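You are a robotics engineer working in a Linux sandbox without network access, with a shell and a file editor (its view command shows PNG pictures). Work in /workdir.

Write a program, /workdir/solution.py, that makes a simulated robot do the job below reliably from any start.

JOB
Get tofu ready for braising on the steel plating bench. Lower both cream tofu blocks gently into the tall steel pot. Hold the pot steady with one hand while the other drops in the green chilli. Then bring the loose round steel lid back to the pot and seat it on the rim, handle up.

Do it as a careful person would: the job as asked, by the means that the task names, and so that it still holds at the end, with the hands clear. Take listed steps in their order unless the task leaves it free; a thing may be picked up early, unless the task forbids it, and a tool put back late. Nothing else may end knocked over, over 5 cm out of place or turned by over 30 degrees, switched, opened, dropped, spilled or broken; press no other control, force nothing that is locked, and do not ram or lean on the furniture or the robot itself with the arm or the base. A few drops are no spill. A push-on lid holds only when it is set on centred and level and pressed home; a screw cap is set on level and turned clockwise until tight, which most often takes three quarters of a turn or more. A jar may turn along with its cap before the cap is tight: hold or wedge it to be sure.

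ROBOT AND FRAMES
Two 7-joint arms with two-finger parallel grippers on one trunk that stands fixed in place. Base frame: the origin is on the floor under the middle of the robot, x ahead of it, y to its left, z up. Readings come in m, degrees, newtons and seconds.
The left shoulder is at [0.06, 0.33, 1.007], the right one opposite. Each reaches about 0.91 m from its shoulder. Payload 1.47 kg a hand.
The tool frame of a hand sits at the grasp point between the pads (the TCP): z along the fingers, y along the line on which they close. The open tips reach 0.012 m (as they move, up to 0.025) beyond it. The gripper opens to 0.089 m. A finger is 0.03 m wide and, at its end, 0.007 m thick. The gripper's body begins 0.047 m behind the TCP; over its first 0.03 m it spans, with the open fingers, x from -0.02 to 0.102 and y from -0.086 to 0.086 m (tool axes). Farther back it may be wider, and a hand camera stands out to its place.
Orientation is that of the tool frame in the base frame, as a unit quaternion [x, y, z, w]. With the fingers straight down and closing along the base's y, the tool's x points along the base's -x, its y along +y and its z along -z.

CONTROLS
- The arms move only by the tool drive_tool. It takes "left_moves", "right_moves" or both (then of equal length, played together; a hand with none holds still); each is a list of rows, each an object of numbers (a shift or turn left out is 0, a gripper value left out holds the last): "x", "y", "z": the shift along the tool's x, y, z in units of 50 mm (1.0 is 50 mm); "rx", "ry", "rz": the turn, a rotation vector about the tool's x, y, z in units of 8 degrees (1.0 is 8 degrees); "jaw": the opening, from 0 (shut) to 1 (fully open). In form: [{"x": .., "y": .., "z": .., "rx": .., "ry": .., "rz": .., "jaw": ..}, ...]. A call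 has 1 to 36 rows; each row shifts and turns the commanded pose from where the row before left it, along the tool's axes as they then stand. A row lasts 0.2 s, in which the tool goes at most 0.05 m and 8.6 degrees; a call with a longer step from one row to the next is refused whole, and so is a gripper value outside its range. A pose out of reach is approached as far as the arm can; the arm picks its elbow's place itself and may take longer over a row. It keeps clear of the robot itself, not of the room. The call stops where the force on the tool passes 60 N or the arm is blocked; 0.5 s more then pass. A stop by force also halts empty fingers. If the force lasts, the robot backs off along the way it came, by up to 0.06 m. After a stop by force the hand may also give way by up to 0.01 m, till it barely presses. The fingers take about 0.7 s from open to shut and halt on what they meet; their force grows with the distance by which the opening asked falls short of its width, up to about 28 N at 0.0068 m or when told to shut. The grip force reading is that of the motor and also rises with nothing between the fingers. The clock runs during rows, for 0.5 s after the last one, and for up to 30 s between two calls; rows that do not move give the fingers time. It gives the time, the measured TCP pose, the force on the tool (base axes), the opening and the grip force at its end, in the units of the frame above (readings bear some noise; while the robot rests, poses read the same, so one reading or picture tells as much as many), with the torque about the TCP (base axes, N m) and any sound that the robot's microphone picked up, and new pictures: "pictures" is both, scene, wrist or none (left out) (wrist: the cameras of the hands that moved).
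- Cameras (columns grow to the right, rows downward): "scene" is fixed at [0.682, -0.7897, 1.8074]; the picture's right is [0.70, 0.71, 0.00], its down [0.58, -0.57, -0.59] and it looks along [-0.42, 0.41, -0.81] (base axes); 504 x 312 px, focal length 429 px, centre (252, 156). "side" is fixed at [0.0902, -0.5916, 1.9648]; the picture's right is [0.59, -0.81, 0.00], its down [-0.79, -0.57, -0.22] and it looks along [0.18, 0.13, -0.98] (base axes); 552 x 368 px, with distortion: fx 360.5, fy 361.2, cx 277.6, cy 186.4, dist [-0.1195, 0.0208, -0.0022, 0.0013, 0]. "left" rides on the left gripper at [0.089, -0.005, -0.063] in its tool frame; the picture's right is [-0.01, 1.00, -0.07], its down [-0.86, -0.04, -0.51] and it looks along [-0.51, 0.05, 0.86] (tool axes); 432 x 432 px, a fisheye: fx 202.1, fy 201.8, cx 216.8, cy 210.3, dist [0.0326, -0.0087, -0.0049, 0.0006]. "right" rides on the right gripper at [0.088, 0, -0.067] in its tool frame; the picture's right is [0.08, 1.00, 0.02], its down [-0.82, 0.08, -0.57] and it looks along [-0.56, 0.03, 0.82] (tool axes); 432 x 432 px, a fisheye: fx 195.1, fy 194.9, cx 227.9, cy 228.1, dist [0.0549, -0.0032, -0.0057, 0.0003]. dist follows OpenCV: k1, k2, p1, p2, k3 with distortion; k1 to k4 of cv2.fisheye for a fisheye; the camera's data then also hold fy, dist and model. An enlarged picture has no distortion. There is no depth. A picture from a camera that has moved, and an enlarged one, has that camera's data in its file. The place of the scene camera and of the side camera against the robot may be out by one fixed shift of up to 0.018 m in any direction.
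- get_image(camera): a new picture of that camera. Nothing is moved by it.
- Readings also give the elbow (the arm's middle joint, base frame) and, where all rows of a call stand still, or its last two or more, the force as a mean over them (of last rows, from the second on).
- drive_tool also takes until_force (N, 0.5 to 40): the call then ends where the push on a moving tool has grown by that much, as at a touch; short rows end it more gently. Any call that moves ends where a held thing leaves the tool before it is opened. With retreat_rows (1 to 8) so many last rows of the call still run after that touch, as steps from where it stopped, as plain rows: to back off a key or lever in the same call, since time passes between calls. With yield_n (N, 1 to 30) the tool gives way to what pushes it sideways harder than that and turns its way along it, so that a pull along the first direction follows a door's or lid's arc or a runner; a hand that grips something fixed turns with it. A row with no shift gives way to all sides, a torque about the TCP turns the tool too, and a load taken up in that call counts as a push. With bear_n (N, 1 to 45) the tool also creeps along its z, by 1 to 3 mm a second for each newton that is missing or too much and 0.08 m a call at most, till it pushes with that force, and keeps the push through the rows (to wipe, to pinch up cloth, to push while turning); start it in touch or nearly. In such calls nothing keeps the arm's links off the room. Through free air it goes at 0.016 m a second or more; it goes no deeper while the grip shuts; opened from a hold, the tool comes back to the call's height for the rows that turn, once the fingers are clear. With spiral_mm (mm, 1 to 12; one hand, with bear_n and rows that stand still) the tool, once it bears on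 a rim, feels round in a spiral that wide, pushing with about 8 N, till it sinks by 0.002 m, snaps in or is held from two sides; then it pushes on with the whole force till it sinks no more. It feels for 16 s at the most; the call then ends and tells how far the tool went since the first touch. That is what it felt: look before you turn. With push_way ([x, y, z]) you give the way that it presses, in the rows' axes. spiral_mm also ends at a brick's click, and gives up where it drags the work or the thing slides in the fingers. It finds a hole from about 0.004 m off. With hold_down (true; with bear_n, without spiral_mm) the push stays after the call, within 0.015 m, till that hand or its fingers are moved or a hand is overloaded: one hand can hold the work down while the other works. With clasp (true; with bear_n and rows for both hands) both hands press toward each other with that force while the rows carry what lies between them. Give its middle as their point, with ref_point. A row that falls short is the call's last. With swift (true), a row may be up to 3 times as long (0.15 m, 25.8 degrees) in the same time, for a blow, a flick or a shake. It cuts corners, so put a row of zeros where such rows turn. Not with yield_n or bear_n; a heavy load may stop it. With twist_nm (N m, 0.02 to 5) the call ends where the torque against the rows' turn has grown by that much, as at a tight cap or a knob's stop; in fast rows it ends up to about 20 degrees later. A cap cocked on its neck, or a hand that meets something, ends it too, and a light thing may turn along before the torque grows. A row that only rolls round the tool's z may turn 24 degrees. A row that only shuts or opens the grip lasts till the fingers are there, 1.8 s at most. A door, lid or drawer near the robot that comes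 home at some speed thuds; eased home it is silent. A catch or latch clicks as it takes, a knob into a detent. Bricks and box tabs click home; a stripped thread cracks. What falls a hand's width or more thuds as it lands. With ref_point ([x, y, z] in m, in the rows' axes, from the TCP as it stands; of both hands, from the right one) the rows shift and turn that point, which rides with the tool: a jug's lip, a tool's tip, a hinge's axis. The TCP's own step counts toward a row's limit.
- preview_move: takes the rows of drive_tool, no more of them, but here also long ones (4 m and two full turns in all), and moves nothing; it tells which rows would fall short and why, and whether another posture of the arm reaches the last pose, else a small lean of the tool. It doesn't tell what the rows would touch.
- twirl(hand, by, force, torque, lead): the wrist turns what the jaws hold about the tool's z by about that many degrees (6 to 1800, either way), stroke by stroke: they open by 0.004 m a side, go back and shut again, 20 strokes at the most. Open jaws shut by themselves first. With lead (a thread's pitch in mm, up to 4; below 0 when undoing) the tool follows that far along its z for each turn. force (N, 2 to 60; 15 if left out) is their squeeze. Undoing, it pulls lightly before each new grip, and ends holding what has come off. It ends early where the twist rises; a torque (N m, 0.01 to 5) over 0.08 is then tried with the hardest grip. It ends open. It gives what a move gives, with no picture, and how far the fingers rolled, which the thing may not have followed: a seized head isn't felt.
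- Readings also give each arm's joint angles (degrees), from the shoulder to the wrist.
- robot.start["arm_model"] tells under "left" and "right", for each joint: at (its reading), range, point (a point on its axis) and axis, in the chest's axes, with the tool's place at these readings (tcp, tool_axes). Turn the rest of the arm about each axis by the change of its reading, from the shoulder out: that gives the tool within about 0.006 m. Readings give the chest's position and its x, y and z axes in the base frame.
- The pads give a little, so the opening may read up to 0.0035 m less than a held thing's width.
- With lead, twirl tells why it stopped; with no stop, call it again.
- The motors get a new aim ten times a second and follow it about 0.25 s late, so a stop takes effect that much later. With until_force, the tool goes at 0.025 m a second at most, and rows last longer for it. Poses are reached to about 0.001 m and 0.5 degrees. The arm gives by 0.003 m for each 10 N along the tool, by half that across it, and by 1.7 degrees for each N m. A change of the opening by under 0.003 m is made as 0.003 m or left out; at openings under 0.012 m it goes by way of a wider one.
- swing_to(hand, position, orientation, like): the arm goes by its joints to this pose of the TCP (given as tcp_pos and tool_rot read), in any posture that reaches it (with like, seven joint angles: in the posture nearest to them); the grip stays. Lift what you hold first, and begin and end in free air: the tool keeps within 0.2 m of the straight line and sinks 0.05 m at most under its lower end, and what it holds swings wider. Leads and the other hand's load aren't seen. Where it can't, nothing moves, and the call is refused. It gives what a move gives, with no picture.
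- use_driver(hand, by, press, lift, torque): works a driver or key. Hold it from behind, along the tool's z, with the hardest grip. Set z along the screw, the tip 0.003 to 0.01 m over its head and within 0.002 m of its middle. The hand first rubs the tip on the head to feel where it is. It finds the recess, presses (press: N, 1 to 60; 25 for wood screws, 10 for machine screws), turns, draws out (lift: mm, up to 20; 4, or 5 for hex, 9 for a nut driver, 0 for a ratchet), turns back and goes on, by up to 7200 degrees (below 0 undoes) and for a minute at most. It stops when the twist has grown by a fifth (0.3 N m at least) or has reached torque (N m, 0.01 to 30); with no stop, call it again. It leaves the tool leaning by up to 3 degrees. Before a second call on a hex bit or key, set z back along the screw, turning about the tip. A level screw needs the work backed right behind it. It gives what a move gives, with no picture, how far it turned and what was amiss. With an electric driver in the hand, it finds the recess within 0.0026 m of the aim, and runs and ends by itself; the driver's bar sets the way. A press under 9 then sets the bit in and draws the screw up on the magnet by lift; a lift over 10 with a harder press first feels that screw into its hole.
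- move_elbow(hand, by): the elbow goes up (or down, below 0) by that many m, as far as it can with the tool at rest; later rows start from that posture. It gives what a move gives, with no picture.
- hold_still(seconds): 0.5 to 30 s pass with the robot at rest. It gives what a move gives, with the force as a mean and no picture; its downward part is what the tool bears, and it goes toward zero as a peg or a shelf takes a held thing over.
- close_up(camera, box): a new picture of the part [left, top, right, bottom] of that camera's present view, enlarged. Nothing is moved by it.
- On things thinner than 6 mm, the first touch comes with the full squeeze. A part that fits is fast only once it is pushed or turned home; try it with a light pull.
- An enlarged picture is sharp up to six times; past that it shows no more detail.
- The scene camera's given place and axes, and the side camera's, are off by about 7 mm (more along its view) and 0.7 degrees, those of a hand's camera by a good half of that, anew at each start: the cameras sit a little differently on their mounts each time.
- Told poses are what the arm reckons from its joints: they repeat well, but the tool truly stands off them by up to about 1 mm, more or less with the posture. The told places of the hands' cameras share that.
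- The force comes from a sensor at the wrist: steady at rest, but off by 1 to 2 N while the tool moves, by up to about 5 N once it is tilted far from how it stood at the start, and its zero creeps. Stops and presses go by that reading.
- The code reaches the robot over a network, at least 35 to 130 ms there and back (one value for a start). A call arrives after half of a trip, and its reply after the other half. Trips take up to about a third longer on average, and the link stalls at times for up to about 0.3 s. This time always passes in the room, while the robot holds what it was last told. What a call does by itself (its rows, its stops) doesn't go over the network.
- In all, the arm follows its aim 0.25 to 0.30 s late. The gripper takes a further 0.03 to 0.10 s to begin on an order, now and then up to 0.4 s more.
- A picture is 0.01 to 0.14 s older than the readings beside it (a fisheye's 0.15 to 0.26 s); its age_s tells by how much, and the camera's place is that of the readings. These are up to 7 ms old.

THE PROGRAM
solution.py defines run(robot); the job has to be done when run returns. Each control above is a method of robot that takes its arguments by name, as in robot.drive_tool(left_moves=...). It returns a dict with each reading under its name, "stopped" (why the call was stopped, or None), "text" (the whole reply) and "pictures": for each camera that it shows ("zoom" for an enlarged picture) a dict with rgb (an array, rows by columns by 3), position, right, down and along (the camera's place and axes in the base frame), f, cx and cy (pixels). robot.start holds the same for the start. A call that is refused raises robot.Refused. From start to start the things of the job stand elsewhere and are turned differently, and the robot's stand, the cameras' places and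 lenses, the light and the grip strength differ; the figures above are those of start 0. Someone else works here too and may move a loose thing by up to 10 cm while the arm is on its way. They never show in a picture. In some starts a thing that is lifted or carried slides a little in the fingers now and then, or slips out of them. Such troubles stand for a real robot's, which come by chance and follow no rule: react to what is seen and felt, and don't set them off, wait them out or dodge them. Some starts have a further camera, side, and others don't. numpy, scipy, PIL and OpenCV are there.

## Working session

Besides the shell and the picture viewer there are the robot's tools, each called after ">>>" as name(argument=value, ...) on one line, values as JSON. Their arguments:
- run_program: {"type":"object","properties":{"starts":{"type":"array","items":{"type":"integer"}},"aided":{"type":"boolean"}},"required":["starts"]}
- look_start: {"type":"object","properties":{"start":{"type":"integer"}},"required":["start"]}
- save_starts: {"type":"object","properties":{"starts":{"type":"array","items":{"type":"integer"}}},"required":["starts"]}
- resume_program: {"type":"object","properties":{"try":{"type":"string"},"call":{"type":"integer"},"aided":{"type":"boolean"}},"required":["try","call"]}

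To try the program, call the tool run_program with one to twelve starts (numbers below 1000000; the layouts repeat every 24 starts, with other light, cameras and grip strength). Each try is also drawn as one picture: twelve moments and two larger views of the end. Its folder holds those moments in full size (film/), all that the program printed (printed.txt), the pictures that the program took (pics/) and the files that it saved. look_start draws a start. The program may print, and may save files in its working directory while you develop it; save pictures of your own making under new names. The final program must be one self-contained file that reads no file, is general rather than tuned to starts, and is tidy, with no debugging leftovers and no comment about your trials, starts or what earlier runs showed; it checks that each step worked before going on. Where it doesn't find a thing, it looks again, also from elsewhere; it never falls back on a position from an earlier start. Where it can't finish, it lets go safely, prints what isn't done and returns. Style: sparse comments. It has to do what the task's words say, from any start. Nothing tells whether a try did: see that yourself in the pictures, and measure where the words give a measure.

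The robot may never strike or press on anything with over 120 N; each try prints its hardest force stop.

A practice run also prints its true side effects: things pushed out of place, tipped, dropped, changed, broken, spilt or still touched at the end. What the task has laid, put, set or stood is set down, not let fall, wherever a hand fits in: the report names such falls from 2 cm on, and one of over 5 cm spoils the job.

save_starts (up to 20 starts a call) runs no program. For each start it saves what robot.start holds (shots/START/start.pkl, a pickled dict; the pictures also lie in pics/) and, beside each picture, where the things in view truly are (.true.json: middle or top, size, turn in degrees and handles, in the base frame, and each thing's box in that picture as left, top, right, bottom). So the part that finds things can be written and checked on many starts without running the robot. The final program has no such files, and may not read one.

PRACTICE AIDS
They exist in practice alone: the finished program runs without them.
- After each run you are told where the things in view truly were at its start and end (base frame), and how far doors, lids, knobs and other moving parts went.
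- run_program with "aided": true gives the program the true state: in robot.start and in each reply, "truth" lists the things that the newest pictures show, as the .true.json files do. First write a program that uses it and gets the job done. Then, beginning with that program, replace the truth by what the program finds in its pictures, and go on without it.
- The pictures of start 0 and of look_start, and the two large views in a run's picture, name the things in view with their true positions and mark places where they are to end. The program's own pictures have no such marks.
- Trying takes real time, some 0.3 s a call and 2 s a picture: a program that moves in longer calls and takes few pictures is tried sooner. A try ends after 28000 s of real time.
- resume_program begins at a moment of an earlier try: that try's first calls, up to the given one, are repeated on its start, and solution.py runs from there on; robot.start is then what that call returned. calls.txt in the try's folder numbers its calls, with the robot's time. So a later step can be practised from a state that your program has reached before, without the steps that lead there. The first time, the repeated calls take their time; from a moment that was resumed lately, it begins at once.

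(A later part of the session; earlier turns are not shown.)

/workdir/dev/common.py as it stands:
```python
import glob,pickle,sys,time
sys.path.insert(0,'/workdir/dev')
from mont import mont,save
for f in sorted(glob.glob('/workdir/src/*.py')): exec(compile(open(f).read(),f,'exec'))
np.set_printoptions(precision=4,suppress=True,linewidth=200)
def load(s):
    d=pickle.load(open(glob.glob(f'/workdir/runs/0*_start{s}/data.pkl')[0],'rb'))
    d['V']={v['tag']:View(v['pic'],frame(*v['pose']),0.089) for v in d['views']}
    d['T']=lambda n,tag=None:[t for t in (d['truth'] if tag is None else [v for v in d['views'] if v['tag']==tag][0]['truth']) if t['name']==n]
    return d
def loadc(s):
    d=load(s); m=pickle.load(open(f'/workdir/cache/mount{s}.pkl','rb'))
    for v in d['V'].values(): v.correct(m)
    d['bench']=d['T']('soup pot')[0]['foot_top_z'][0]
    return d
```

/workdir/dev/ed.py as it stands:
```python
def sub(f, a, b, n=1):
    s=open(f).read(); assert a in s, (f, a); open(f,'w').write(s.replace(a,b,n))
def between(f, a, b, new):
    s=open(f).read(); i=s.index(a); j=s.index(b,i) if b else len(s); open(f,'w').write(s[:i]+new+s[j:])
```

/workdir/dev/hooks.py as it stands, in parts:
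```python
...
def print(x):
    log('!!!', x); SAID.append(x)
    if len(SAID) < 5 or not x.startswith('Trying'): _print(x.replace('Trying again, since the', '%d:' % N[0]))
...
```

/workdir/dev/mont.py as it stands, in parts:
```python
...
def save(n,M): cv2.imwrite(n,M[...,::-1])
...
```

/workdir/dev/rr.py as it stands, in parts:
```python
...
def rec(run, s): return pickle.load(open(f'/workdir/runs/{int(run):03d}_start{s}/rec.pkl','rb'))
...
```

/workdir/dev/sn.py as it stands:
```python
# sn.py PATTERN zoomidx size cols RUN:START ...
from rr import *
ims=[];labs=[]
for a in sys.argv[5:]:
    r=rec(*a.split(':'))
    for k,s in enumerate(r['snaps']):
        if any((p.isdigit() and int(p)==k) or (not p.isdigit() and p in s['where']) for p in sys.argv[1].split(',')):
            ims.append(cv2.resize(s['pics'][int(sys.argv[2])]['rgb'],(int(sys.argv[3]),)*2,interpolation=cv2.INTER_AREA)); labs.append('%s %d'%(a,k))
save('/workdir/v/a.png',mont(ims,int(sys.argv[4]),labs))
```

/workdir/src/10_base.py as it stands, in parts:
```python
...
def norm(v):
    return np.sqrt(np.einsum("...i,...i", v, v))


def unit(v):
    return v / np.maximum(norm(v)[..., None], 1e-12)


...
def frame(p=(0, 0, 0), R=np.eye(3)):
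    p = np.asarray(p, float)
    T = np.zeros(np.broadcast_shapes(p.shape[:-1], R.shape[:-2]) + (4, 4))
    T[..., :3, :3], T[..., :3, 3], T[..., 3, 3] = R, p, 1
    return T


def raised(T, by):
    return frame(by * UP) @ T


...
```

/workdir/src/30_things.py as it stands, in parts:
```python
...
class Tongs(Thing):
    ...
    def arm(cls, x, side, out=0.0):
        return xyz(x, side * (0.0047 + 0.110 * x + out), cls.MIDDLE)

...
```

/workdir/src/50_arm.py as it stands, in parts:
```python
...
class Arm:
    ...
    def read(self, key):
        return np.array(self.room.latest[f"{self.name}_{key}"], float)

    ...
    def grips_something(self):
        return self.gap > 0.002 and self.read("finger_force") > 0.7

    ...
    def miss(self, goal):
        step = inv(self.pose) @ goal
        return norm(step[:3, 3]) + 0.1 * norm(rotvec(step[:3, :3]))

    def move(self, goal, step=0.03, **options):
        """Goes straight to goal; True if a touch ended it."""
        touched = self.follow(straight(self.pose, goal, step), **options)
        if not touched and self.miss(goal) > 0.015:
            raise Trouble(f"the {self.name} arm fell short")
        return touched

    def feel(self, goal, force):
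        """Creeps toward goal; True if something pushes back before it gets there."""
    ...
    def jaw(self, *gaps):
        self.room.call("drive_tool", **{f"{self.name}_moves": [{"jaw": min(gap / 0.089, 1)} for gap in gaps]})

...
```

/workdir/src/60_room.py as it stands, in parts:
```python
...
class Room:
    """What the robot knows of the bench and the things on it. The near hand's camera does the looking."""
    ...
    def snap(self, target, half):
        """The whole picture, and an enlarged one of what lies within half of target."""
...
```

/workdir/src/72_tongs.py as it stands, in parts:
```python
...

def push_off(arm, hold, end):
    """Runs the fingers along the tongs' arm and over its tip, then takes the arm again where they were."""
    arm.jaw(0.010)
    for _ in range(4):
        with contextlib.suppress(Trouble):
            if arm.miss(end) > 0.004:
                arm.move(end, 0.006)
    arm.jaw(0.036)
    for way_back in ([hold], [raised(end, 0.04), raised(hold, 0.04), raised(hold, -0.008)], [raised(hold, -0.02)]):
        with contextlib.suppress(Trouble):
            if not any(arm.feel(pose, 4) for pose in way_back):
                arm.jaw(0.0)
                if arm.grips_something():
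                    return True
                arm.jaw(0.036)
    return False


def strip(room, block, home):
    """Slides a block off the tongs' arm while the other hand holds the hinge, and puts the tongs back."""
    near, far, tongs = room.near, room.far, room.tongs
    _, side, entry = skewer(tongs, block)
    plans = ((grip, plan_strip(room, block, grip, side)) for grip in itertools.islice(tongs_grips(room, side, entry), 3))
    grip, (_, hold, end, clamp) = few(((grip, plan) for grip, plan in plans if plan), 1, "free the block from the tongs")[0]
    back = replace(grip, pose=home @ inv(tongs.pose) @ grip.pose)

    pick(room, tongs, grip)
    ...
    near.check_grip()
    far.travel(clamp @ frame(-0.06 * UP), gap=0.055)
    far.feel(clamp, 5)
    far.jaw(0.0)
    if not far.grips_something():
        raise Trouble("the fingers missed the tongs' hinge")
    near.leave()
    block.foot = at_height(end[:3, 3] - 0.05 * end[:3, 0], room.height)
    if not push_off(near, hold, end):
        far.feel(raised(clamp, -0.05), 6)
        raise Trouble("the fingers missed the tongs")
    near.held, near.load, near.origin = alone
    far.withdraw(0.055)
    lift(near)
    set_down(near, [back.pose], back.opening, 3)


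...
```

```bash
cd /workdir; cat src/76_chilli.py src/78_lid.py src/90_run.py
```

```text
# ---------------------------------------------------------------- the chilli

def chilli_grips(chilli):
    way, tilt, roll, along = choices([0, 180], [0, 12, 25, 40, -10, -20], [0, 10, -10, 20, -20], np.arange(-0.02, 0.041, 0.01))
    width = 2 * Chilli.RADIUS * chilli.scale
    tips = xyz(along, 0, low_tips(tilt, roll, width + 0.01) - 0.001)
    cost = 25 * np.abs(along - 0.02) + np.abs(tilt) / 40 + np.abs(roll) / 15
    return fingertips(tips, pointing_down(way, tilt, roll), width), cost, width


def handle_grips():
    """Poses in the pot's frame that pinch the wire of either handle, and what each costs."""
    x, y, z = Pot.EAR
    wires = np.array([(x, 0, 0), (x, 0.018, 0), (x, -0.018, 0), (0.102, y, 90), (0.102, -y, -90)])
    k, side, slope, skew, flip = choices(np.arange(len(wires)), [0, 180], np.radians([0, 15, 30, 45, 60]),
                                         np.radians([0, 20, -20, 40, -40, 60, -60]), [1, -1])
    out, along = heading(wires[k, 2]), heading(wires[k, 2] + 90)
    c, s = np.cos(slope)[:, None], np.sin(slope)[:, None]
    fingers = np.sin(skew)[:, None] * along - np.cos(skew)[:, None] * (c * out + s * UP)
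    closing = flip[:, None] * (c * UP - s * out)
    poses = fingertips(xyz(wires[k, 0], wires[k, 1], z) + 0.013 * fingers,
                       np.stack([np.cross(closing, fingers), closing, fingers], -1), 0.01)
    return frame(R=turn(np.outer(np.radians(side), UP))) @ poses, 0.1 * k + slope / 4 + np.abs(skew) / 2


def drop_poses(room, pot):
    """Poses with the chilli in the middle of the pot and as deep as the hand fits, the best first."""
    arm = room.near
    yaw, tilt, depth = choices(np.arange(0, 360, 20), [0, 10, 20], np.arange(0.04, 0.091, 0.01))
    R = pointing_down(yaw, tilt)
    middle = (arm.load.min(0) + arm.load.max(0)) / 2
    poses = frame(pot.rim - np.outer(depth, UP) - R @ middle, R)
    walls, obstacles = [OpenPot(**vars(pot))], arm.obstacles(room.pot)
    found = ranked(30 * (0.09 - depth), in_turn(
        lambda some: tight(arm.hand_room(poses[some], 0.028, walls, arm.load), 0.002, 0.006),
        lambda some: arm.penalty(poses[some], 0.028, obstacles, 0.12)))
    return (poses[k] for _, k in found)


def plan_hold(room, pot):
    """The far hand's grips on a handle that leave the near arm its room, the best first."""
    near, far = room.near, room.far
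    poses, cost = handle_grips()
    poses[:, :3, 3] += (pot.scale - 1) * poses[:, :3, 3]
    poses = pot.pose @ poses
    obstacles = [thing for thing in room.things() if thing is not room.pot] + [OpenPot(**vars(pot))]
    away = azimuth(pot.foot - near.chain.shoulder)
    obstacles += [near.shape(frame(pot.rim + z * UP, pointing_down(away, 10)), 0.02) for z in (-0.06, 0.06)]
    found = ranked(cost, in_turn(lambda some: far.penalty(poses[some], 0.03, obstacles, 0),
                                 lambda some: far.penalty(poses[some] @ frame(-0.06 * UP), 0.03, obstacles) / 2))
    return ((total, poses[k]) for total, k in found)


def holding_place(room):
    """The nearest pose to which the pot can be slid so that the far hand reaches a handle with ease."""
    near, far, pot = room.near, room.far, room.pot
    spots = room.spots(pot.foot, 0.3, 0.07, [pot])
    ways = np.linspace(pot.foot, spots, 8)
    room_on_way = np.min([thing.distance(ways) for thing in room.things() if thing is not pot], axis=0)
    spots = spots[room_on_way.min(0) > min(0.095, room_on_way[0, 0] - 0.003)]
    k, swing = choices(np.arange(len(spots)), np.arange(-75, 76, 25))
    ears = spots[k, None] + Pot.EAR[0] * heading(pot.yaw + swing[:, None] + [-25, 0, 25, 155, 180, 205]) + Pot.EAR[2] * UP
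    cost = (6 * norm(spots[k] - pot.foot) + np.abs(swing) / 100 + tight(room.bench.room(spots[k]), 0.07, 0.095)
            + tight(0.9 - norm(ears - far.chain.shoulder).min(1), 0, 0.15) + tight(room.bench.distance(ears).min(1), 0.01, 0.04)
            + tight(rod_distance(near.chain.shoulder, far.chain.shoulder, spots[k] + 0.15 * UP), 0.08, 0.2)
            + tight(norm(ears - near.chain.shoulder).min(1), 0.11, 0.15))
    places = [replace(pot, foot=spots[k[i]], yaw=pot.yaw + swing[i]) for i in range(len(k))]
    found = ranked(cost, lambda some: [next(plan_hold(room, places[i]), [np.inf])[0] / 3 for i in some], 4)
    return places[few(found, 1, "hold the pot")[0][1]].pose


def slide_pot(room, target):
    """Draws the pot over the bench by its rim."""
    arm, pot = room.near, room.pot
    yaw, side, tilt = choices(np.arange(0, 360, 15), [90, -90], [0, 15])
    tips = pot.scale * (Pot.RADIUS - 0.002) * heading(yaw) + (pot.scale * Pot.HEIGHT - 0.028) * UP
    poses = fingertips(tips, pointing_down(yaw + side, tilt), 0.006)
    cost = np.abs(wrap(yaw + pot.yaw - azimuth(target[:3, 3] - pot.foot), 180)) / 60 + tilt / 40
    cost += arm.penalty(target @ poses, 0.03, arm.obstacles(pot))
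    grip, = few(grips(arm, pot, poses, cost, 0.006, (0.024,)), 1, "take the pot")
    path = straight(pot.pose, target, 0.004) @ inv(pot.pose) @ grip.pose
    pick(room, pot, grip)
    try:
        arm.follow(path, until_force=20)
    finally:
        let_go(arm, grip.opening)


def hold_pot(room):
    """Grips a handle with the far hand, while the near hand waits beside the pot and watches it."""
    far, pot = room.far, room.pot
    for _ in range(3):
        room.locate(pot, azimuth(far.chain.shoulder - pot.foot) - 40 * far.chain.outward)
        poses = [pose for _, pose in few(plan_hold(room, pot), 5, "hold the pot")]
        pose = poses[far.travel(*[pose @ frame(-0.06 * UP) for pose in poses], gap=0.03)]
        if room.agrees(pot, room.snap(pot.rim, 0.17)[1:], 0.7):
            blocked = far.feel(pose, 3) and far.miss(pose) > 0.008
            far.jaw(0.03 * blocked)
            if blocked or not far.grips_something():
                raise Trouble("the fingers missed the pot's handle")
            return
        far.withdraw(0.03)
    raise Trouble("the pot keeps moving")


def drop_in(room):
    near, far, pot = room.near, room.far, room.pot
    poses = few(drop_poses(room, pot), 8, "reach into the pot")
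    pose = poses[near.travel(*[over_rim(room, pose) for pose in poses])]
    near.check_grip()
    near.feel(pose, 2)
    if carried(near.pose, near.load)[:, 2].max() > pot.rim[2] - 0.01 or not far.grips_something():
        raise Trouble("the chilli doesn't go into the held pot")
    let_go(near, 0.028, pot.rim[2] + 0.06 - near.pose[2, 3])
    far.withdraw(0.03)


def chilli_into_pot(room):
    near, pot, chilli = room.near, room.pot, room.chilli
    home, holds = None, 0

    def green(view):
        floor = level_grid(pot.place(0.02 * UP), 0.07, 0.001)
        return (view.sample(view.tints, view.project(floor))[..., GREEN - CREAM] > 0.15).sum() > 60

    for _ in range(12):
        with recovering(room):
            if room.chilli is None:
                if home is None or room.locate(pot) and norm(pot.body() - carried(home, pot.local(pot.body()))).max() < 0.025:
                    return
                slide_pot(room, home)
            elif landed_in_pot(room, chilli, green):
                room.chilli = None
            elif holds > 2 or next(plan_hold(room, pot), [np.inf])[0] > 5:
                home, holds = pot.pose if home is None else home, 0
                slide_pot(room, holding_place(room))
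                room.locate(pot)
            else:
                room.locate(chilli)
                grip, = few(grips(near, chilli, *chilli_grips(chilli), (0.016, 0.008)), 1, "take the chilli")
                pick(room, chilli, grip, np.arange(grip.width + 0.002, 0.006, -0.0004), 1.4)
                lift(near)
                holds += 1
                hold_pot(room)
                drop_in(room)
    raise Trouble("every try went wrong")


# ---------------------------------------------------------------- the lid

def lid_grips(lid):
    way, tilt, roll, along = choices([0, 180], [0, 15, 30, -15], [0, 12, -12], [0, 0.012, -0.012])
    R = pointing_down(way, tilt, roll)
    tips = xyz(along, 0, Lid.BAR_HEIGHT * lid.scale) + 0.016 * R[..., 2]
    return fingertips(tips, R, 0.009), 40 * np.abs(along) + np.abs(tilt) / 60 + np.abs(roll) / 20, 0.009


def seat_lid(room):
    """Lowers the held lid onto the rim, with the camera over a handle to see that the pot is still there."""
    arm, pot, lid = room.near, room.pot, room.lid
    for _ in range(3):
        yaw = np.arange(0, 360, 10)
        poses = frame(pot.rim, turn(np.outer(np.radians(yaw), UP))) @ inv(arm.held[lid])
        cost = np.abs(wrap(azimuth(poses[:, :3, 0]) - pot.yaw, 180)) / 40
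        found = ranked(cost, lambda some: arm.penalty(poses[some], 0.03, arm.obstacles()))
        poses = [poses[k] for _, k in few(found, 8, "seat the lid")]
        pose = poses[arm.travel(*[raised(pose, 0.03) for pose in poses])]
        arm.check_grip()
        views = room.snap(pot.rim + 0.08 * pose[:3, 0], 0.2)
        if room.agrees(pot, views, 0.5):
            arm.feel(raised(pose, -0.008), 4)
            let_go(arm, 0.03)
            lid.foot = pot.rim
            return
        room.locate(pot)
    raise Trouble("the pot keeps moving")


def lid_onto_pot(room):
    arm, pot, lid = room.near, room.pot, room.lid
    for _ in range(7):
        with recovering(room):
            room.locate(lid)
            if norm(lid.foot - pot.rim) < 0.005:
                return
            pick(room, lid, *few(grips(arm, lid, *lid_grips(lid), (0.02, 0.012)), 1, "take the lid"))
            lift(arm)
            seat_lid(room)
    raise Trouble("every try went wrong")


def run(robot):
    room = Room(robot)
    steps = [("both tofu blocks into the pot", tofu_into_pot),
             ("the chilli into the held pot", chilli_into_pot),
             ("the lid onto the pot", lid_onto_pot)]
    try:
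        room.survey()
        while steps:
            steps[0][1](room)
            steps.pop(0)
    except (Trouble, robot.Refused) as trouble:
        print(f"Stopped, since {trouble}. Not done: {'; '.join(name for name, _ in steps)}.")
    clear_hands(room)
    with contextlib.suppress(Trouble):
        room.near.park()
```

```bash
cd /workdir; cat dev/hooks.py; cat dev/build.sh; cat dev/lg.sh; W=170 bash dev/lg.sh 40 3 128 145
```

```text
# ---- dev hooks
import pickle, sys, time, traceback
LOG = open("log.txt", "w", buffering=1)
REC = dict(follows=[], snaps=[])
def log(*a): LOG.write(' '.join(map(str, a)) + '\n')
np.set_printoptions(precision=4, suppress=True, linewidth=200)
def _wrap(owner, name, before=None, after=None):
    f = owner[name] if isinstance(owner, dict) else getattr(owner, name)
    def g(*a, **k):
        x = before(*a, **k) if before else None
        r = f(*a, **k)
        if after: after(r, x, *a, **k)
        return r
    if isinstance(owner, dict): owner[name] = g
    else: setattr(owner, name, g)
def _where(): return '/'.join(f.name for f in traceback.extract_stack()[:-2] if len(f.name) > 1 and f.name[0] not in '_<' and f.name != 'follow').split('run/')[-1].split('/', 1)[-1]
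N = [0]
def _call(r, x, room, control, **k):
    N[0] += 1; REC['room'] = room
    h = k.get('hand') or ('left' if 'left_moves' in k else 'right' if 'right_moves' in k else None)
    if 'truth' in r and control == 'get_image':
        log('   truth', [(t['name'].split()[-1], t['centre'], t.get('top_z') or t.get('yaw')) for t in r['truth'] if t['name'] in ('tofu block', 'soup pot', 'tongs', 'chilli', 'pot lid')])
    for line in r.get('text', '').splitlines():
        if 'sound' in line.lower() or 'heard' in line.lower(): log('   SOUND', line[:100])
    if h:
        log('%d %.0fs %s %s%s F%s g%.1f/%.1f q%s %s' % (N[0], r['clock'], _where(), h[0], [round(v, 4) for v in r[h + '_tcp_pos']], r[h + '_ft_force'], 1000 * r[h + '_finger_gap'], r[h + '_finger_force'],
            [int(v) for v in r[h + '_joint angles']], (r['stopped'] or '').split('): ')[-1].split(';')[0].replace('the force on the tool changed by as much as was asked', 'TOUCH')))
_wrap(Room, 'call', None, _call)
_wrap(Arm, 'follow', lambda s, *a, **k: s.read('joint angles'), lambda r, q, s, path, *a, **k: r or REC['follows'].append((s.name, q, np.array(path), s.read('joint angles'))))
def _snap(r, x, room, *a):
    log('   snap', len(REC['snaps']), _where())
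    REC['snaps'].append(dict(where=_where(), tool=room.near.pose, gap=room.near.gap, load=room.near.load, mount=room.mount, height=room.height, truth=room.latest.get('truth'),
        things=[(type(t).__name__, dict(vars(t))) for t in room.things() + list(room.near.held) if isinstance(t, Thing)],
        pics=[dict(rgb=v.rgb, model=v.model, dist=v.dist, f=v.f[0], fy=v.f[1], cx=v.c[0] + .5, cy=v.c[1] + .5, position=v.told[0], right=v.told[1][:, 0], down=v.told[1][:, 1], along=v.told[1][:, 2]) for v in r]))
_wrap(Room, 'snap', None, _snap)
def _s(t, s): return '%s y%.0f%s =%.2f' % (t.foot, t.yaw, ' h%.0f' % (1000 * t.size[2]) if isinstance(t, Block) else '', s)
_wrap(globals(), 'find', None, lambda r, x, t, *a, **k: 'rise' in k or log('   find', t.NAME, ' | '.join(_s(*p) for p in r[:3])))
_wrap(globals(), 'fit', None, lambda r, x, t, *a, **k: _where().split('/')[-1] in ('find', 'pot_guesses', 'glance') or log('   fit', t.NAME, _s(*r), 'd', (1000 * (r[0].foot - t.foot)).round(1), 's%.3f' % r[0].scale))
_wrap(globals(), 'calibrate', None, lambda r, *a: log('   mount', (r * [1000, 1000, 1000, 57, 57, 57]).round(2)))
_wrap(globals(), 'skewer', None, lambda r, *a: log('   skewer', np.array(r)))
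_wrap(Arm, 'route', None, lambda r, *a: r is None and log('   NOROUTE'))
_print = print
SAID = []
def print(x):
    log('!!!', x); SAID.append(x)
    if len(SAID) < 5 or not x.startswith('Trying'): _print(x.replace('Trying again, since the', '%d:' % N[0]))
_run = run
def run(robot):
    try:
        _run(robot)
    except BaseException:
        log(traceback.format_exc()[-900:]); print(traceback.format_exc().splitlines()[-1])
    finally:
        room = REC.pop('room', None); REC['start'] = {k: v for k, v in robot.start.items() if k != 'pictures'}
        if room and room.bench: REC['bench'] = {k: v.astype('f4') if isinstance(v, np.ndarray) else v for k, v in vars(room.bench).items()}
        pickle.dump(REC, open('rec.pkl', 'wb')); log('cpu', time.process_time())
cd /workdir; cat src/*.py > solution.py
for f in "$@"; do cat dev/$f.py >> solution.py; done
python3 -m py_compile solution.py
# lg.sh RUN START FROM TO
grep -v "truth\|snap " /workdir/runs/$(printf %03d $1)_start$2/log.txt | awk -v a=$3 -v b=$4 '/^[0-9]/{p=($1>=a && $1<=b)} p' | sed 's/, /,/g; s/  */ /g' | cut -c1-${W:-135}
128 248s strip/travel r[0.4318,-0.0876,0.9487] F[0.1,0.2,-1.8] g3.8/25.7 q[7,4,11,117,30,73,-119] 
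129 249s strip/travel r[0.4316,-0.0878,0.9354] F[0.3,0.3,-1.8] g3.8/25.9 q[7,5,12,118,30,71,-120] 
130 251s strip/move r[0.4318,-0.0886,0.9007] F[0.0,0.3,-1.9] g3.8/25.8 q[7,7,12,121,31,66,-122] 
131 256s strip/travel l[0.4168,0.0544,0.9307] F[1.0,-0.7,0.1] g54.9/0.1 q[11,28,-5,113,66,103,-35] 
132 260s strip/feel/move l[0.3822,0.0051,0.9261] F[1.0,-0.7,0.2] g54.9/0.0 q[16,25,-2,119,70,97,-36] 
133 261s strip/jaw l[0.3822,0.005,0.9263] F[1.3,-0.9,1.0] g17.8/27.7 q[15,25,-2,119,70,97,-36] 
134 262s strip/push_off/jaw r[0.432,-0.0896,0.9011] F[0.2,0.0,0.1] g10.1/0.1 q[7,7,12,121,31,66,-122] 
135 268s strip/push_off/move r[0.5013,-0.1804,0.8586] F[-13.3,17.6,17.2] g11.2/4.0 q[0,21,7,109,25,70,-133] 
136 270s strip/push_off/move r[0.5079,-0.1933,0.854] F[-13.4,19.6,21.0] g11.5/6.8 q[0,21,6,110,25,69,-133] 
137 272s strip/push_off/jaw r[0.5064,-0.1889,0.8582] F[-2.2,2.7,2.2] g36.0/0.4 q[0,20,6,110,25,70,-132] 
138 273s strip/push_off/feel/move r[0.5067,-0.1913,0.8568] F[-2.3,2.4,2.6] g36.4/1.6 q[0,20,6,110,25,69,-132] TOUCH
139 281s strip/push_off/feel/move r[0.4341,-0.0892,0.8974] F[0.2,0.1,0.2] g36.0/0.1 q[6,8,13,121,30,66,-122] 
140 282s strip/push_off/jaw r[0.434,-0.0891,0.8974] F[-0.4,-0.1,0.3] g3.8/26.0 q[6,8,13,120,30,66,-123] 
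141 284s strip/withdraw/jaw l[0.3831,0.0044,0.9258] F[1.0,-1.0,0.1] g55.3/0.0 q[15,25,-2,119,71,97,-36] 
142 285s strip/withdraw/move l[0.4156,0.0543,0.9321] F[1.0,-0.9,-0.1] g55.3/0.0 q[11,28,-5,114,66,103,-35] 
143 290s strip/withdraw/park/travel l[0.331,0.3296,1.2471] F[0.4,-0.6,-0.8] g55.3/0.0 q[1,-28,0,95,0,112,10] 
144 291s strip/lift/move r[0.4336,-0.0894,0.9429] F[-0.1,-0.3,-2.4] g3.8/26.5 q[5,5,13,117,30,72,-120] 
145 296s strip/set_down/travel r[0.7198,-0.1764,0.8894] F[-0.2,0.0,-1.4] g3.8/25.6 q[15,37,-2,80,0,52,7] 
```

```bash
cd /workdir; cat dev/mock.py; cat dev/m.sh; cat dev/rr.py; cat dev/ed.py
```

```text
import os; os.environ['OMP_NUM_THREADS']=os.environ['OPENBLAS_NUM_THREADS']='1'
import common
from common import *
import traceback
class Mock:
    class Refused(Exception): pass
    def __init__(s,start):
        s.start=start; s.st=dict(start); s.ch={h:Chain(start,h) for h in('left','right')}; s.rows=0
    def pose(s,h): return frame(s.st[h+'_tcp_pos'],Rotation.from_quat(s.st[h+'_tool_rot']).as_matrix())
    def set(s,h,T,q=None):
        q=np.radians(s.st[h+'_joint angles'] if q is None else q)[None]
        for _ in range(8): q,m=s.ch[h].improve(q,T[None])
        if (m[0]>0.003 or (q<s.ch[h].low).any() or (q>s.ch[h].high).any()) and OUT[-1:]!=['!UNREACH']: say('!UNREACH')
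        s.st[h+'_tcp_pos']=T[:3,3]; s.st[h+'_tool_rot']=Rotation.from_matrix(T[:3,:3]).as_quat(); s.st[h+'_joint angles']=np.degrees(q[0])
    def drive_tool(s,left_moves=None,right_moves=None,**k):
        h='left' if left_moves else 'right'; T=s.pose(h)
        for r in left_moves or right_moves:
            g=lambda *a:np.array([r.get(x,0.) for x in a]); s.rows+=1
            assert norm(g('x','y','z'))<=1 and norm(g('rx','ry','rz'))*8<=8.6
            T=T@frame(g('x','y','z')*.05,turn(np.radians(8*g('rx','ry','rz'))))
            if 'jaw' in r: s.st[h+'_finger_gap']=max(r['jaw']*.089,0.008); s.st[h+'_finger_force']=4
            s.set(h,T)
        return dict(s.st,stopped=None)
    def swing_to(s,hand,position,orientation,like):
        say('sw'); s.set(hand,frame(position,Rotation.from_quat(orientation).as_matrix()),like); return s.st
    def hold_still(s,seconds): return s.st
OUT=[]
def say(x): OUT.append(x)
def world(n):
    w=pickle.load(open(f'/workdir/cache/world{n%24}.pkl','rb')); room=Room(Mock(w['start']))
    room.pot,room.lid,room.chilli,room.tongs=Pot(**w['pot']),Lid(**w['lid']),Chilli(**w['chilli']),Tongs(**w['tongs'])
    room.blocks=[Block(**b) for b in w['blocks'][:2]]; room.bench=Bench.__new__(Bench); vars(room.bench).update(w['bench']); room.height=room.bench.height
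    for t in room.things()[1:]: t.foot=at_height(t.foot,room.height)
    room.near,room.far=sorted((room.near,room.far),key=lambda a:norm(a.chain.shoulder-room.pot.foot))
    if n>=24:
        rng=np.random.default_rng(n); t=[room.pot,room.chilli,room.lid,min(room.blocks,key=lambda b:norm(b.foot-room.pot.foot))][(n//24-1)%4]; f=t.foot
        for _ in range(100):
            t.foot=f+rng.uniform(.05,.1)*heading(rng.uniform(0,360))
            if room.free(t.body()*[1,1,0]+room.height*UP,[t]).min()>0.008 or (t is room.pot and room.free(t.foot[None],[t])[0]>0.09): break
        else: t.foot=f
        say('%s%s'%(t.NAME,(t.foot-f)[:2].round(2)))
    room.far.park(); room.near.swing(next(room.lookouts(room.pot.foot,0.46,0,15))); del OUT[-2:]
    return room
Room.snap=lambda s,*a:[None,None]
Room.spot=lambda s,*a,**k:True
Room.glance=lambda s,*a:None
common.print=lambda x:say('!'+x[20:])
common.fit=lambda t,*a,**k:(t,9)
def trace(name,show=lambda a,r:''):
    if not hasattr(common,name): return
    f=getattr(common,name)
    def g(*a,**k):
        t=time.time(); r=f(*a,**k); say(name.replace('plan_','')[:5]+show(a,r)+('[%ds]'%(time.time()-t) if time.time()-t>6 else '')); return r
    setattr(common,name,g)
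trace('plan_strip',lambda a,r:'(none)' if r is None else '(%.1f %s y%d t%d)'%(r[0],r[1][:2,3].round(2),azimuth(r[1][:3,0]),np.degrees(np.arcsin(r[1][2,0]))))
trace('plan_place',lambda a,r:('F' if a[3]==Block.FLAT else 'E')+('-' if not r else '%.1f'%r[0]))
trace('nudge_tongs'); trace('lower'); trace('slide_pot',lambda a,r:'%s y%d'%(a[1][:2,3].round(2),azimuth(a[1][:3,0])));trace('hold_pot',lambda a,r:'%.1f'%next(plan_hold(a[0],a[0].pot))[0])
_p=common.pick
def p(room,thing,grip,*a,**k): say('<%s %.1f>'%(thing.NAME[:3],grip.cost)); return _p(room,thing,grip,*a,**k)
common.pick=p
_r=Arm.route
def r(s,start,j,goal,*a):
    path=_r(s,start,j,goal,*a)
    if path is None: say('x'+s.name[0])
    return path
common.landed_in_pot=lambda room,t,shown: norm(t.foot-room.pot.foot)<.09 and (t is room.chilli or shown(None) or True)
common.find=lambda *a:[]
Arm.route=r
if __name__=='__main__':
    for n in map(int,sys.argv[2:]):
        OUT.clear(); room=world(n); t=time.time()
        try:
            if 't' in sys.argv[1]: common.tofu_into_pot(room)
            room.blocks=[]
            if 'c' in sys.argv[1]: common.chilli_into_pot(room)
            room.chilli=None
            if 'l' in sys.argv[1]: common.lid_onto_pot(room)
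        except Trouble as e: say('FAIL %s @%s'%(e,[f.name+':%d'%f.lineno for f in traceback.extract_tb(e.__traceback__) if len(f.name)>1][2:]))
        print(n,' '.join(OUT),'| %ds %drows'%(time.time()-t,room.robot.rows),flush=True)
cd /workdir/dev; k=$1; shift; A=(); B=(); i=0; for n in "$@"; do if (( i++ % 2 )); then B+=($n); else A+=($n); fi; done
python3 mock.py $k ${A[@]} > /tmp/a.txt 2>&1 & python3 mock.py $k ${B[@]} > /tmp/b.txt 2>&1; wait; cat /tmp/a.txt /tmp/b.txt | grep -v "^trouble" | sort -s -n -k1,1
"""load a run's rec.pkl"""
import os; os.environ['OMP_NUM_THREADS']=os.environ['OPENBLAS_NUM_THREADS']='1'
import common, glob
from common import *
np.set_printoptions(precision=3, suppress=True, linewidth=200)
class Fake:
    class Refused(Exception): pass
    def __init__(s, start): s.start=start
def rec(run, s): return pickle.load(open(f'/workdir/runs/{int(run):03d}_start{s}/rec.pkl','rb'))
def views_of(r, k, mount=None):
    sn=r['snaps'][k]
    return [View(p, sn['tool'], sn['gap'], sn['load']).correct(r['snaps'][-1]['mount'] if mount is None else mount) for p in sn['pics']]
def room_of(r, k=-1, things=None):
    sn=r['snaps'][k]; room=Room(Fake(r['start'])); room.height=sn['height']; room.mount=sn['mount']
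    for name, v in things or sn['things']:
        t=getattr(common,name)(**v)
        if name=='Block': room.blocks.append(t)
        else: setattr(room,name.lower(),t)
    if 'bench' in r: room.bench=Bench.__new__(Bench); vars(room.bench).update(r['bench'])
    if room.pot: room.near,room.far=sorted((room.near,room.far),key=lambda a:norm(a.chain.shoulder-room.pot.foot))
    put(room.near, sn['tool']); put(room.far, room.far.rest); room.near.load=sn['load']
    return room
def put(arm, T=None, q=None, gap=None):
    if T is None: T=arm.chain.forward(np.radians(np.array([q],float)))[0][0]
    if q is None: q=np.degrees(arm.chain.solve(T[None])[0][0])
    L=arm.room.latest=dict(arm.room.latest); h=arm.name
    L[h+'_tcp_pos']=T[:3,3]; L[h+'_tool_rot']=Rotation.from_matrix(T[:3,:3]).as_quat(); L[h+'_joint angles']=q
    if gap is not None: L[h+'_finger_gap']=gap
def desc(T): return '%s y%.0f t%.0f'%(T[:3,3],azimuth(T[:3,0]),np.degrees(np.arcsin(T[2,0])))
def sub(f, a, b, n=1):
    s=open(f).read(); assert a in s, (f, a); open(f,'w').write(s.replace(a,b,n))
def between(f, a, b, new):
    s=open(f).read(); i=s.index(a); j=s.index(b,i) if b else len(s); open(f,'w').write(s[:i]+new+s[j:])
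```

```bash
cd /workdir; python3 - <<'E'
import sys; sys.path.insert(0,'dev')
from ed import *
f='src/72_tongs.py'
between(f,'def push_off','def strip(','''def push_off(arm, end):
    """Runs the fingers along the tongs' arm and over its tip. While the block clings, the other hand draws back."""
    clamp, back = arm.other.pose, unit((arm.pose - end)[:3, 3])
    arm.jaw(0.010)
    rest = arm.read("ft_force")
    for _ in range(4):
        with contextlib.suppress(Trouble):
            if arm.miss(end) > 0.004:
                arm.move(end, 0.006)
    with contextlib.suppress(Trouble):
        for pull in np.arange(0.01, 0.085, 0.01):
            if norm(arm.read("ft_force") - rest) > 5:
                arm.other.move(frame(pull * back) @ clamp, 0.005)
    arm.jaw(0.036)
    arm.other.move(clamp, 0.01)


def regrip(arm, hold):
    """Takes the tongs' arm again at hold, coming from its tip or else from above."""
    for way_back in ([hold], [raised(arm.pose, 0.04), raised(hold, 0.04), raised(hold, -0.008)], [raised(hold, -0.02)]):
        with contextlib.suppress(Trouble):
            if not any(arm.feel(pose, 4) for pose in way_back):
                arm.jaw(0.0)
                if arm.grips_something():
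                    return True
                arm.jaw(0.036)
    return False


''')
sub(f,'''    if not push_off(near, hold, end):
''','''    push_off(near, end)
    if not regrip(near, hold):
''')
E
cat > dev/x_pull.py <<'E'

def _run(robot):
    r = pickle.load(open('/workdir/runs/040_start3/rec.pkl','rb'))
    room = Room(robot); room.mount = r['snaps'][-1]['mount']; room.height = r['snaps'][-1]['height']
    near, far = room.near, room.far
    hold = near.pose
    end = frame(np.array([0.5079,-0.1933,0.854]) + 0.0055*unit(np.array([13.4,-19.6,-21])) - hold[:3,3]) @ hold
    for name, q, path, _ in r['follows']:
        if name == 'right' and norm(path[-1][:3,3]-end[:3,3]) < 0.01: end = path[-1]; log('end', end[:3,3]); break
    push_off(near, end)
    room.snap(end[:3,3], 0.12)
    log(regrip(near, hold))
    room.snap(end[:3,3], 0.12)
E
bash dev/build.sh hooks x_pull; grep -n "^13[2-4]" runs/040_start3/calls.txt | cut -c1-200
```

```text
132:132 259.8 s drive_tool
133:133 261.1 s drive_tool
134:134 262.5 s drive_tool
```

>>> resume_program(try="040_start3", call=133, aided=true)

```text
start 3: the program ran to its end; ended at 297 s after 22 calls; force stops 0; side effects: tongs was pushed out of place; tongs is still touched; tongs/arm is still touched; picture: runs/042_start3/film.png
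truly, at the start (base frame, m): tofu block middle [0.557, -0.275, 0.833]; soup pot middle [0.424, -0.371, 0.908], turned 125.0 degrees; tofu block middle [0.644, -0.175, 0.833]; chilli middle [0.56, -0.065, 0.828], turned 129.0 degrees; pot lid middle [0.262, -0.527, 0.838], turned 159.0 degrees
truly, at the end (base frame, m): tofu block middle [0.437, -0.34, 0.859]; soup pot middle [0.424, -0.371, 0.908], turned 125.0 degrees; tofu block middle [0.477, -0.202, 0.838]; chilli middle [0.56, -0.065, 0.828], turned 129.0 degrees; pot lid middle [0.262, -0.527, 0.838], turned 159.0 degrees; tongs middle [0.452, -0.056, 0.884], turned -45.0 degrees; side plate middle [0.736, 0.074, 0.853], turned 115.0 degrees; side plate middle [0.736, 0.073, 0.842], turned -103.0 degrees; side plate middle [0.738, 0.073, 0.832], turned 110.0 degrees; induction plate heat dial middle [0.685, -0.386, 0.855], turned to 210.0 degrees (shut 210.0, open 0.0); sizzle board middle [0.743, 0.014, 0.616], turned -180.0 degrees; sizzle board middle [0.743, 0.015, 0.592], turned -180.0 degrees
truly, parts that move: induction plate heat dial turns from 210 (shut) to 0 (open) degrees: 210 at the start, 210 to 210 on the way, 210 at the end
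```

```bash
cd /workdir; W=170 bash dev/lg.sh 42 3 0 145; cd dev; python3 sn.py 0,1 1 432 2 42:3
```

```text
1 262s jaw r[0.4319,-0.0896,0.9009] F[0.1,-0.1,0.0] g10.1/0.0 q[7,7,12,121,31,66,-122] 
2 268s move r[0.502,-0.1809,0.859] F[-13.1,17.5,16.3] g11.2/3.9 q[0,21,7,109,25,71,-133] 
3 269s move r[0.5077,-0.1927,0.8546] F[-13.9,19.8,21.4] g11.5/4.6 q[0,21,6,109,25,70,-133] 
4 270s move l[0.3775,0.0113,0.9288] F[17.7,-24.7,-13.7] g17.8/28.5 q[15,24,-2,120,70,97,-36] 
5 272s move l[0.3709,0.0199,0.9335] F[17.9,-26.2,-14.6] g17.8/27.7 q[14,23,-2,121,69,99,-36] 
6 273s move l[0.365,0.0299,0.9386] F[12.8,-17.5,-8.8] g17.8/27.6 q[14,21,-3,124,68,99,-37] 
7 275s move l[0.3607,0.036,0.9401] F[13.1,-17.5,-8.4] g17.8/28.3 q[13,19,-3,125,68,99,-37] 
8 276s move l[0.3553,0.0433,0.9446] F[13.5,-17.7,-8.3] g17.8/28.0 q[13,18,-4,126,67,99,-37] 
9 277s move l[0.3502,0.0503,0.9471] F[14.3,-18.9,-9.2] g17.8/28.0 q[13,16,-4,128,66,100,-37] 
10 278s move l[0.3437,0.0587,0.9516] F[14.6,-19.0,-9.1] g17.8/28.1 q[12,15,-5,129,65,101,-37] 
11 280s move l[0.3386,0.066,0.954] F[15.2,-20.2,-9.6] g17.8/28.3 q[11,14,-5,130,64,102,-38] 
12 282s jaw r[0.5006,-0.1802,0.8565] F[-7.3,7.8,5.0] g36.7/3.3 q[0,20,7,110,25,70,-132] 
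13 284s move l[0.3776,0.0058,0.9258] F[1.4,-1.6,-0.7] g17.8/27.9 q[15,25,-1,119,69,98,-35] 
17 287s feel/move r[0.5072,-0.1936,0.8527] F[-1.5,1.9,1.8] g36.0/0.8 q[0,21,6,110,24,69,-132] TOUCH
18 294s feel/move r[0.4324,-0.0873,0.9001] F[0.2,-0.3,0.3] g35.7/0.0 q[6,8,13,121,30,66,-122] 
19 296s jaw r[0.4319,-0.0874,0.8999] F[-2.0,-1.3,0.2] g4.9/26.8 q[6,8,13,121,30,66,-123] 
True
cpu 1.083426008
```

View /workdir/v/a.png

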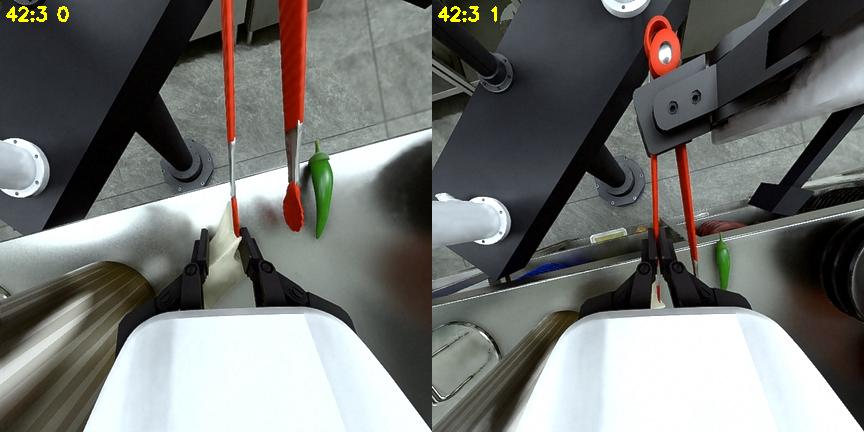

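```bash
cd /workdir/dev; python3 - <<'E'
from rr import *
r=rec(42,3)
a=r['snaps'][0]['pics'][1]['rgb']; b=r['snaps'][1]['pics'][1]['rgb']
print(a.shape)
import glob
f=sorted(glob.glob('/workdir/runs/042_start3/film/*')); print([x.split('/')[-1] for x in f])
from PIL import Image
Image.fromarray(np.hstack([cv2.resize(a,(700,700)),cv2.resize(b,(700,700))])).save('/workdir/v/a.png')
E
```

```text
(432, 432, 3)
['00_0s.png', '01_29s.png', '02_57s.png', '03_80s.png', '04_95s.png', '05_124s.png', '06_139s.png', '07_169s.png', '08_195s.png', '09_235s.png', '10_262s.png', '11_297s.png']
```

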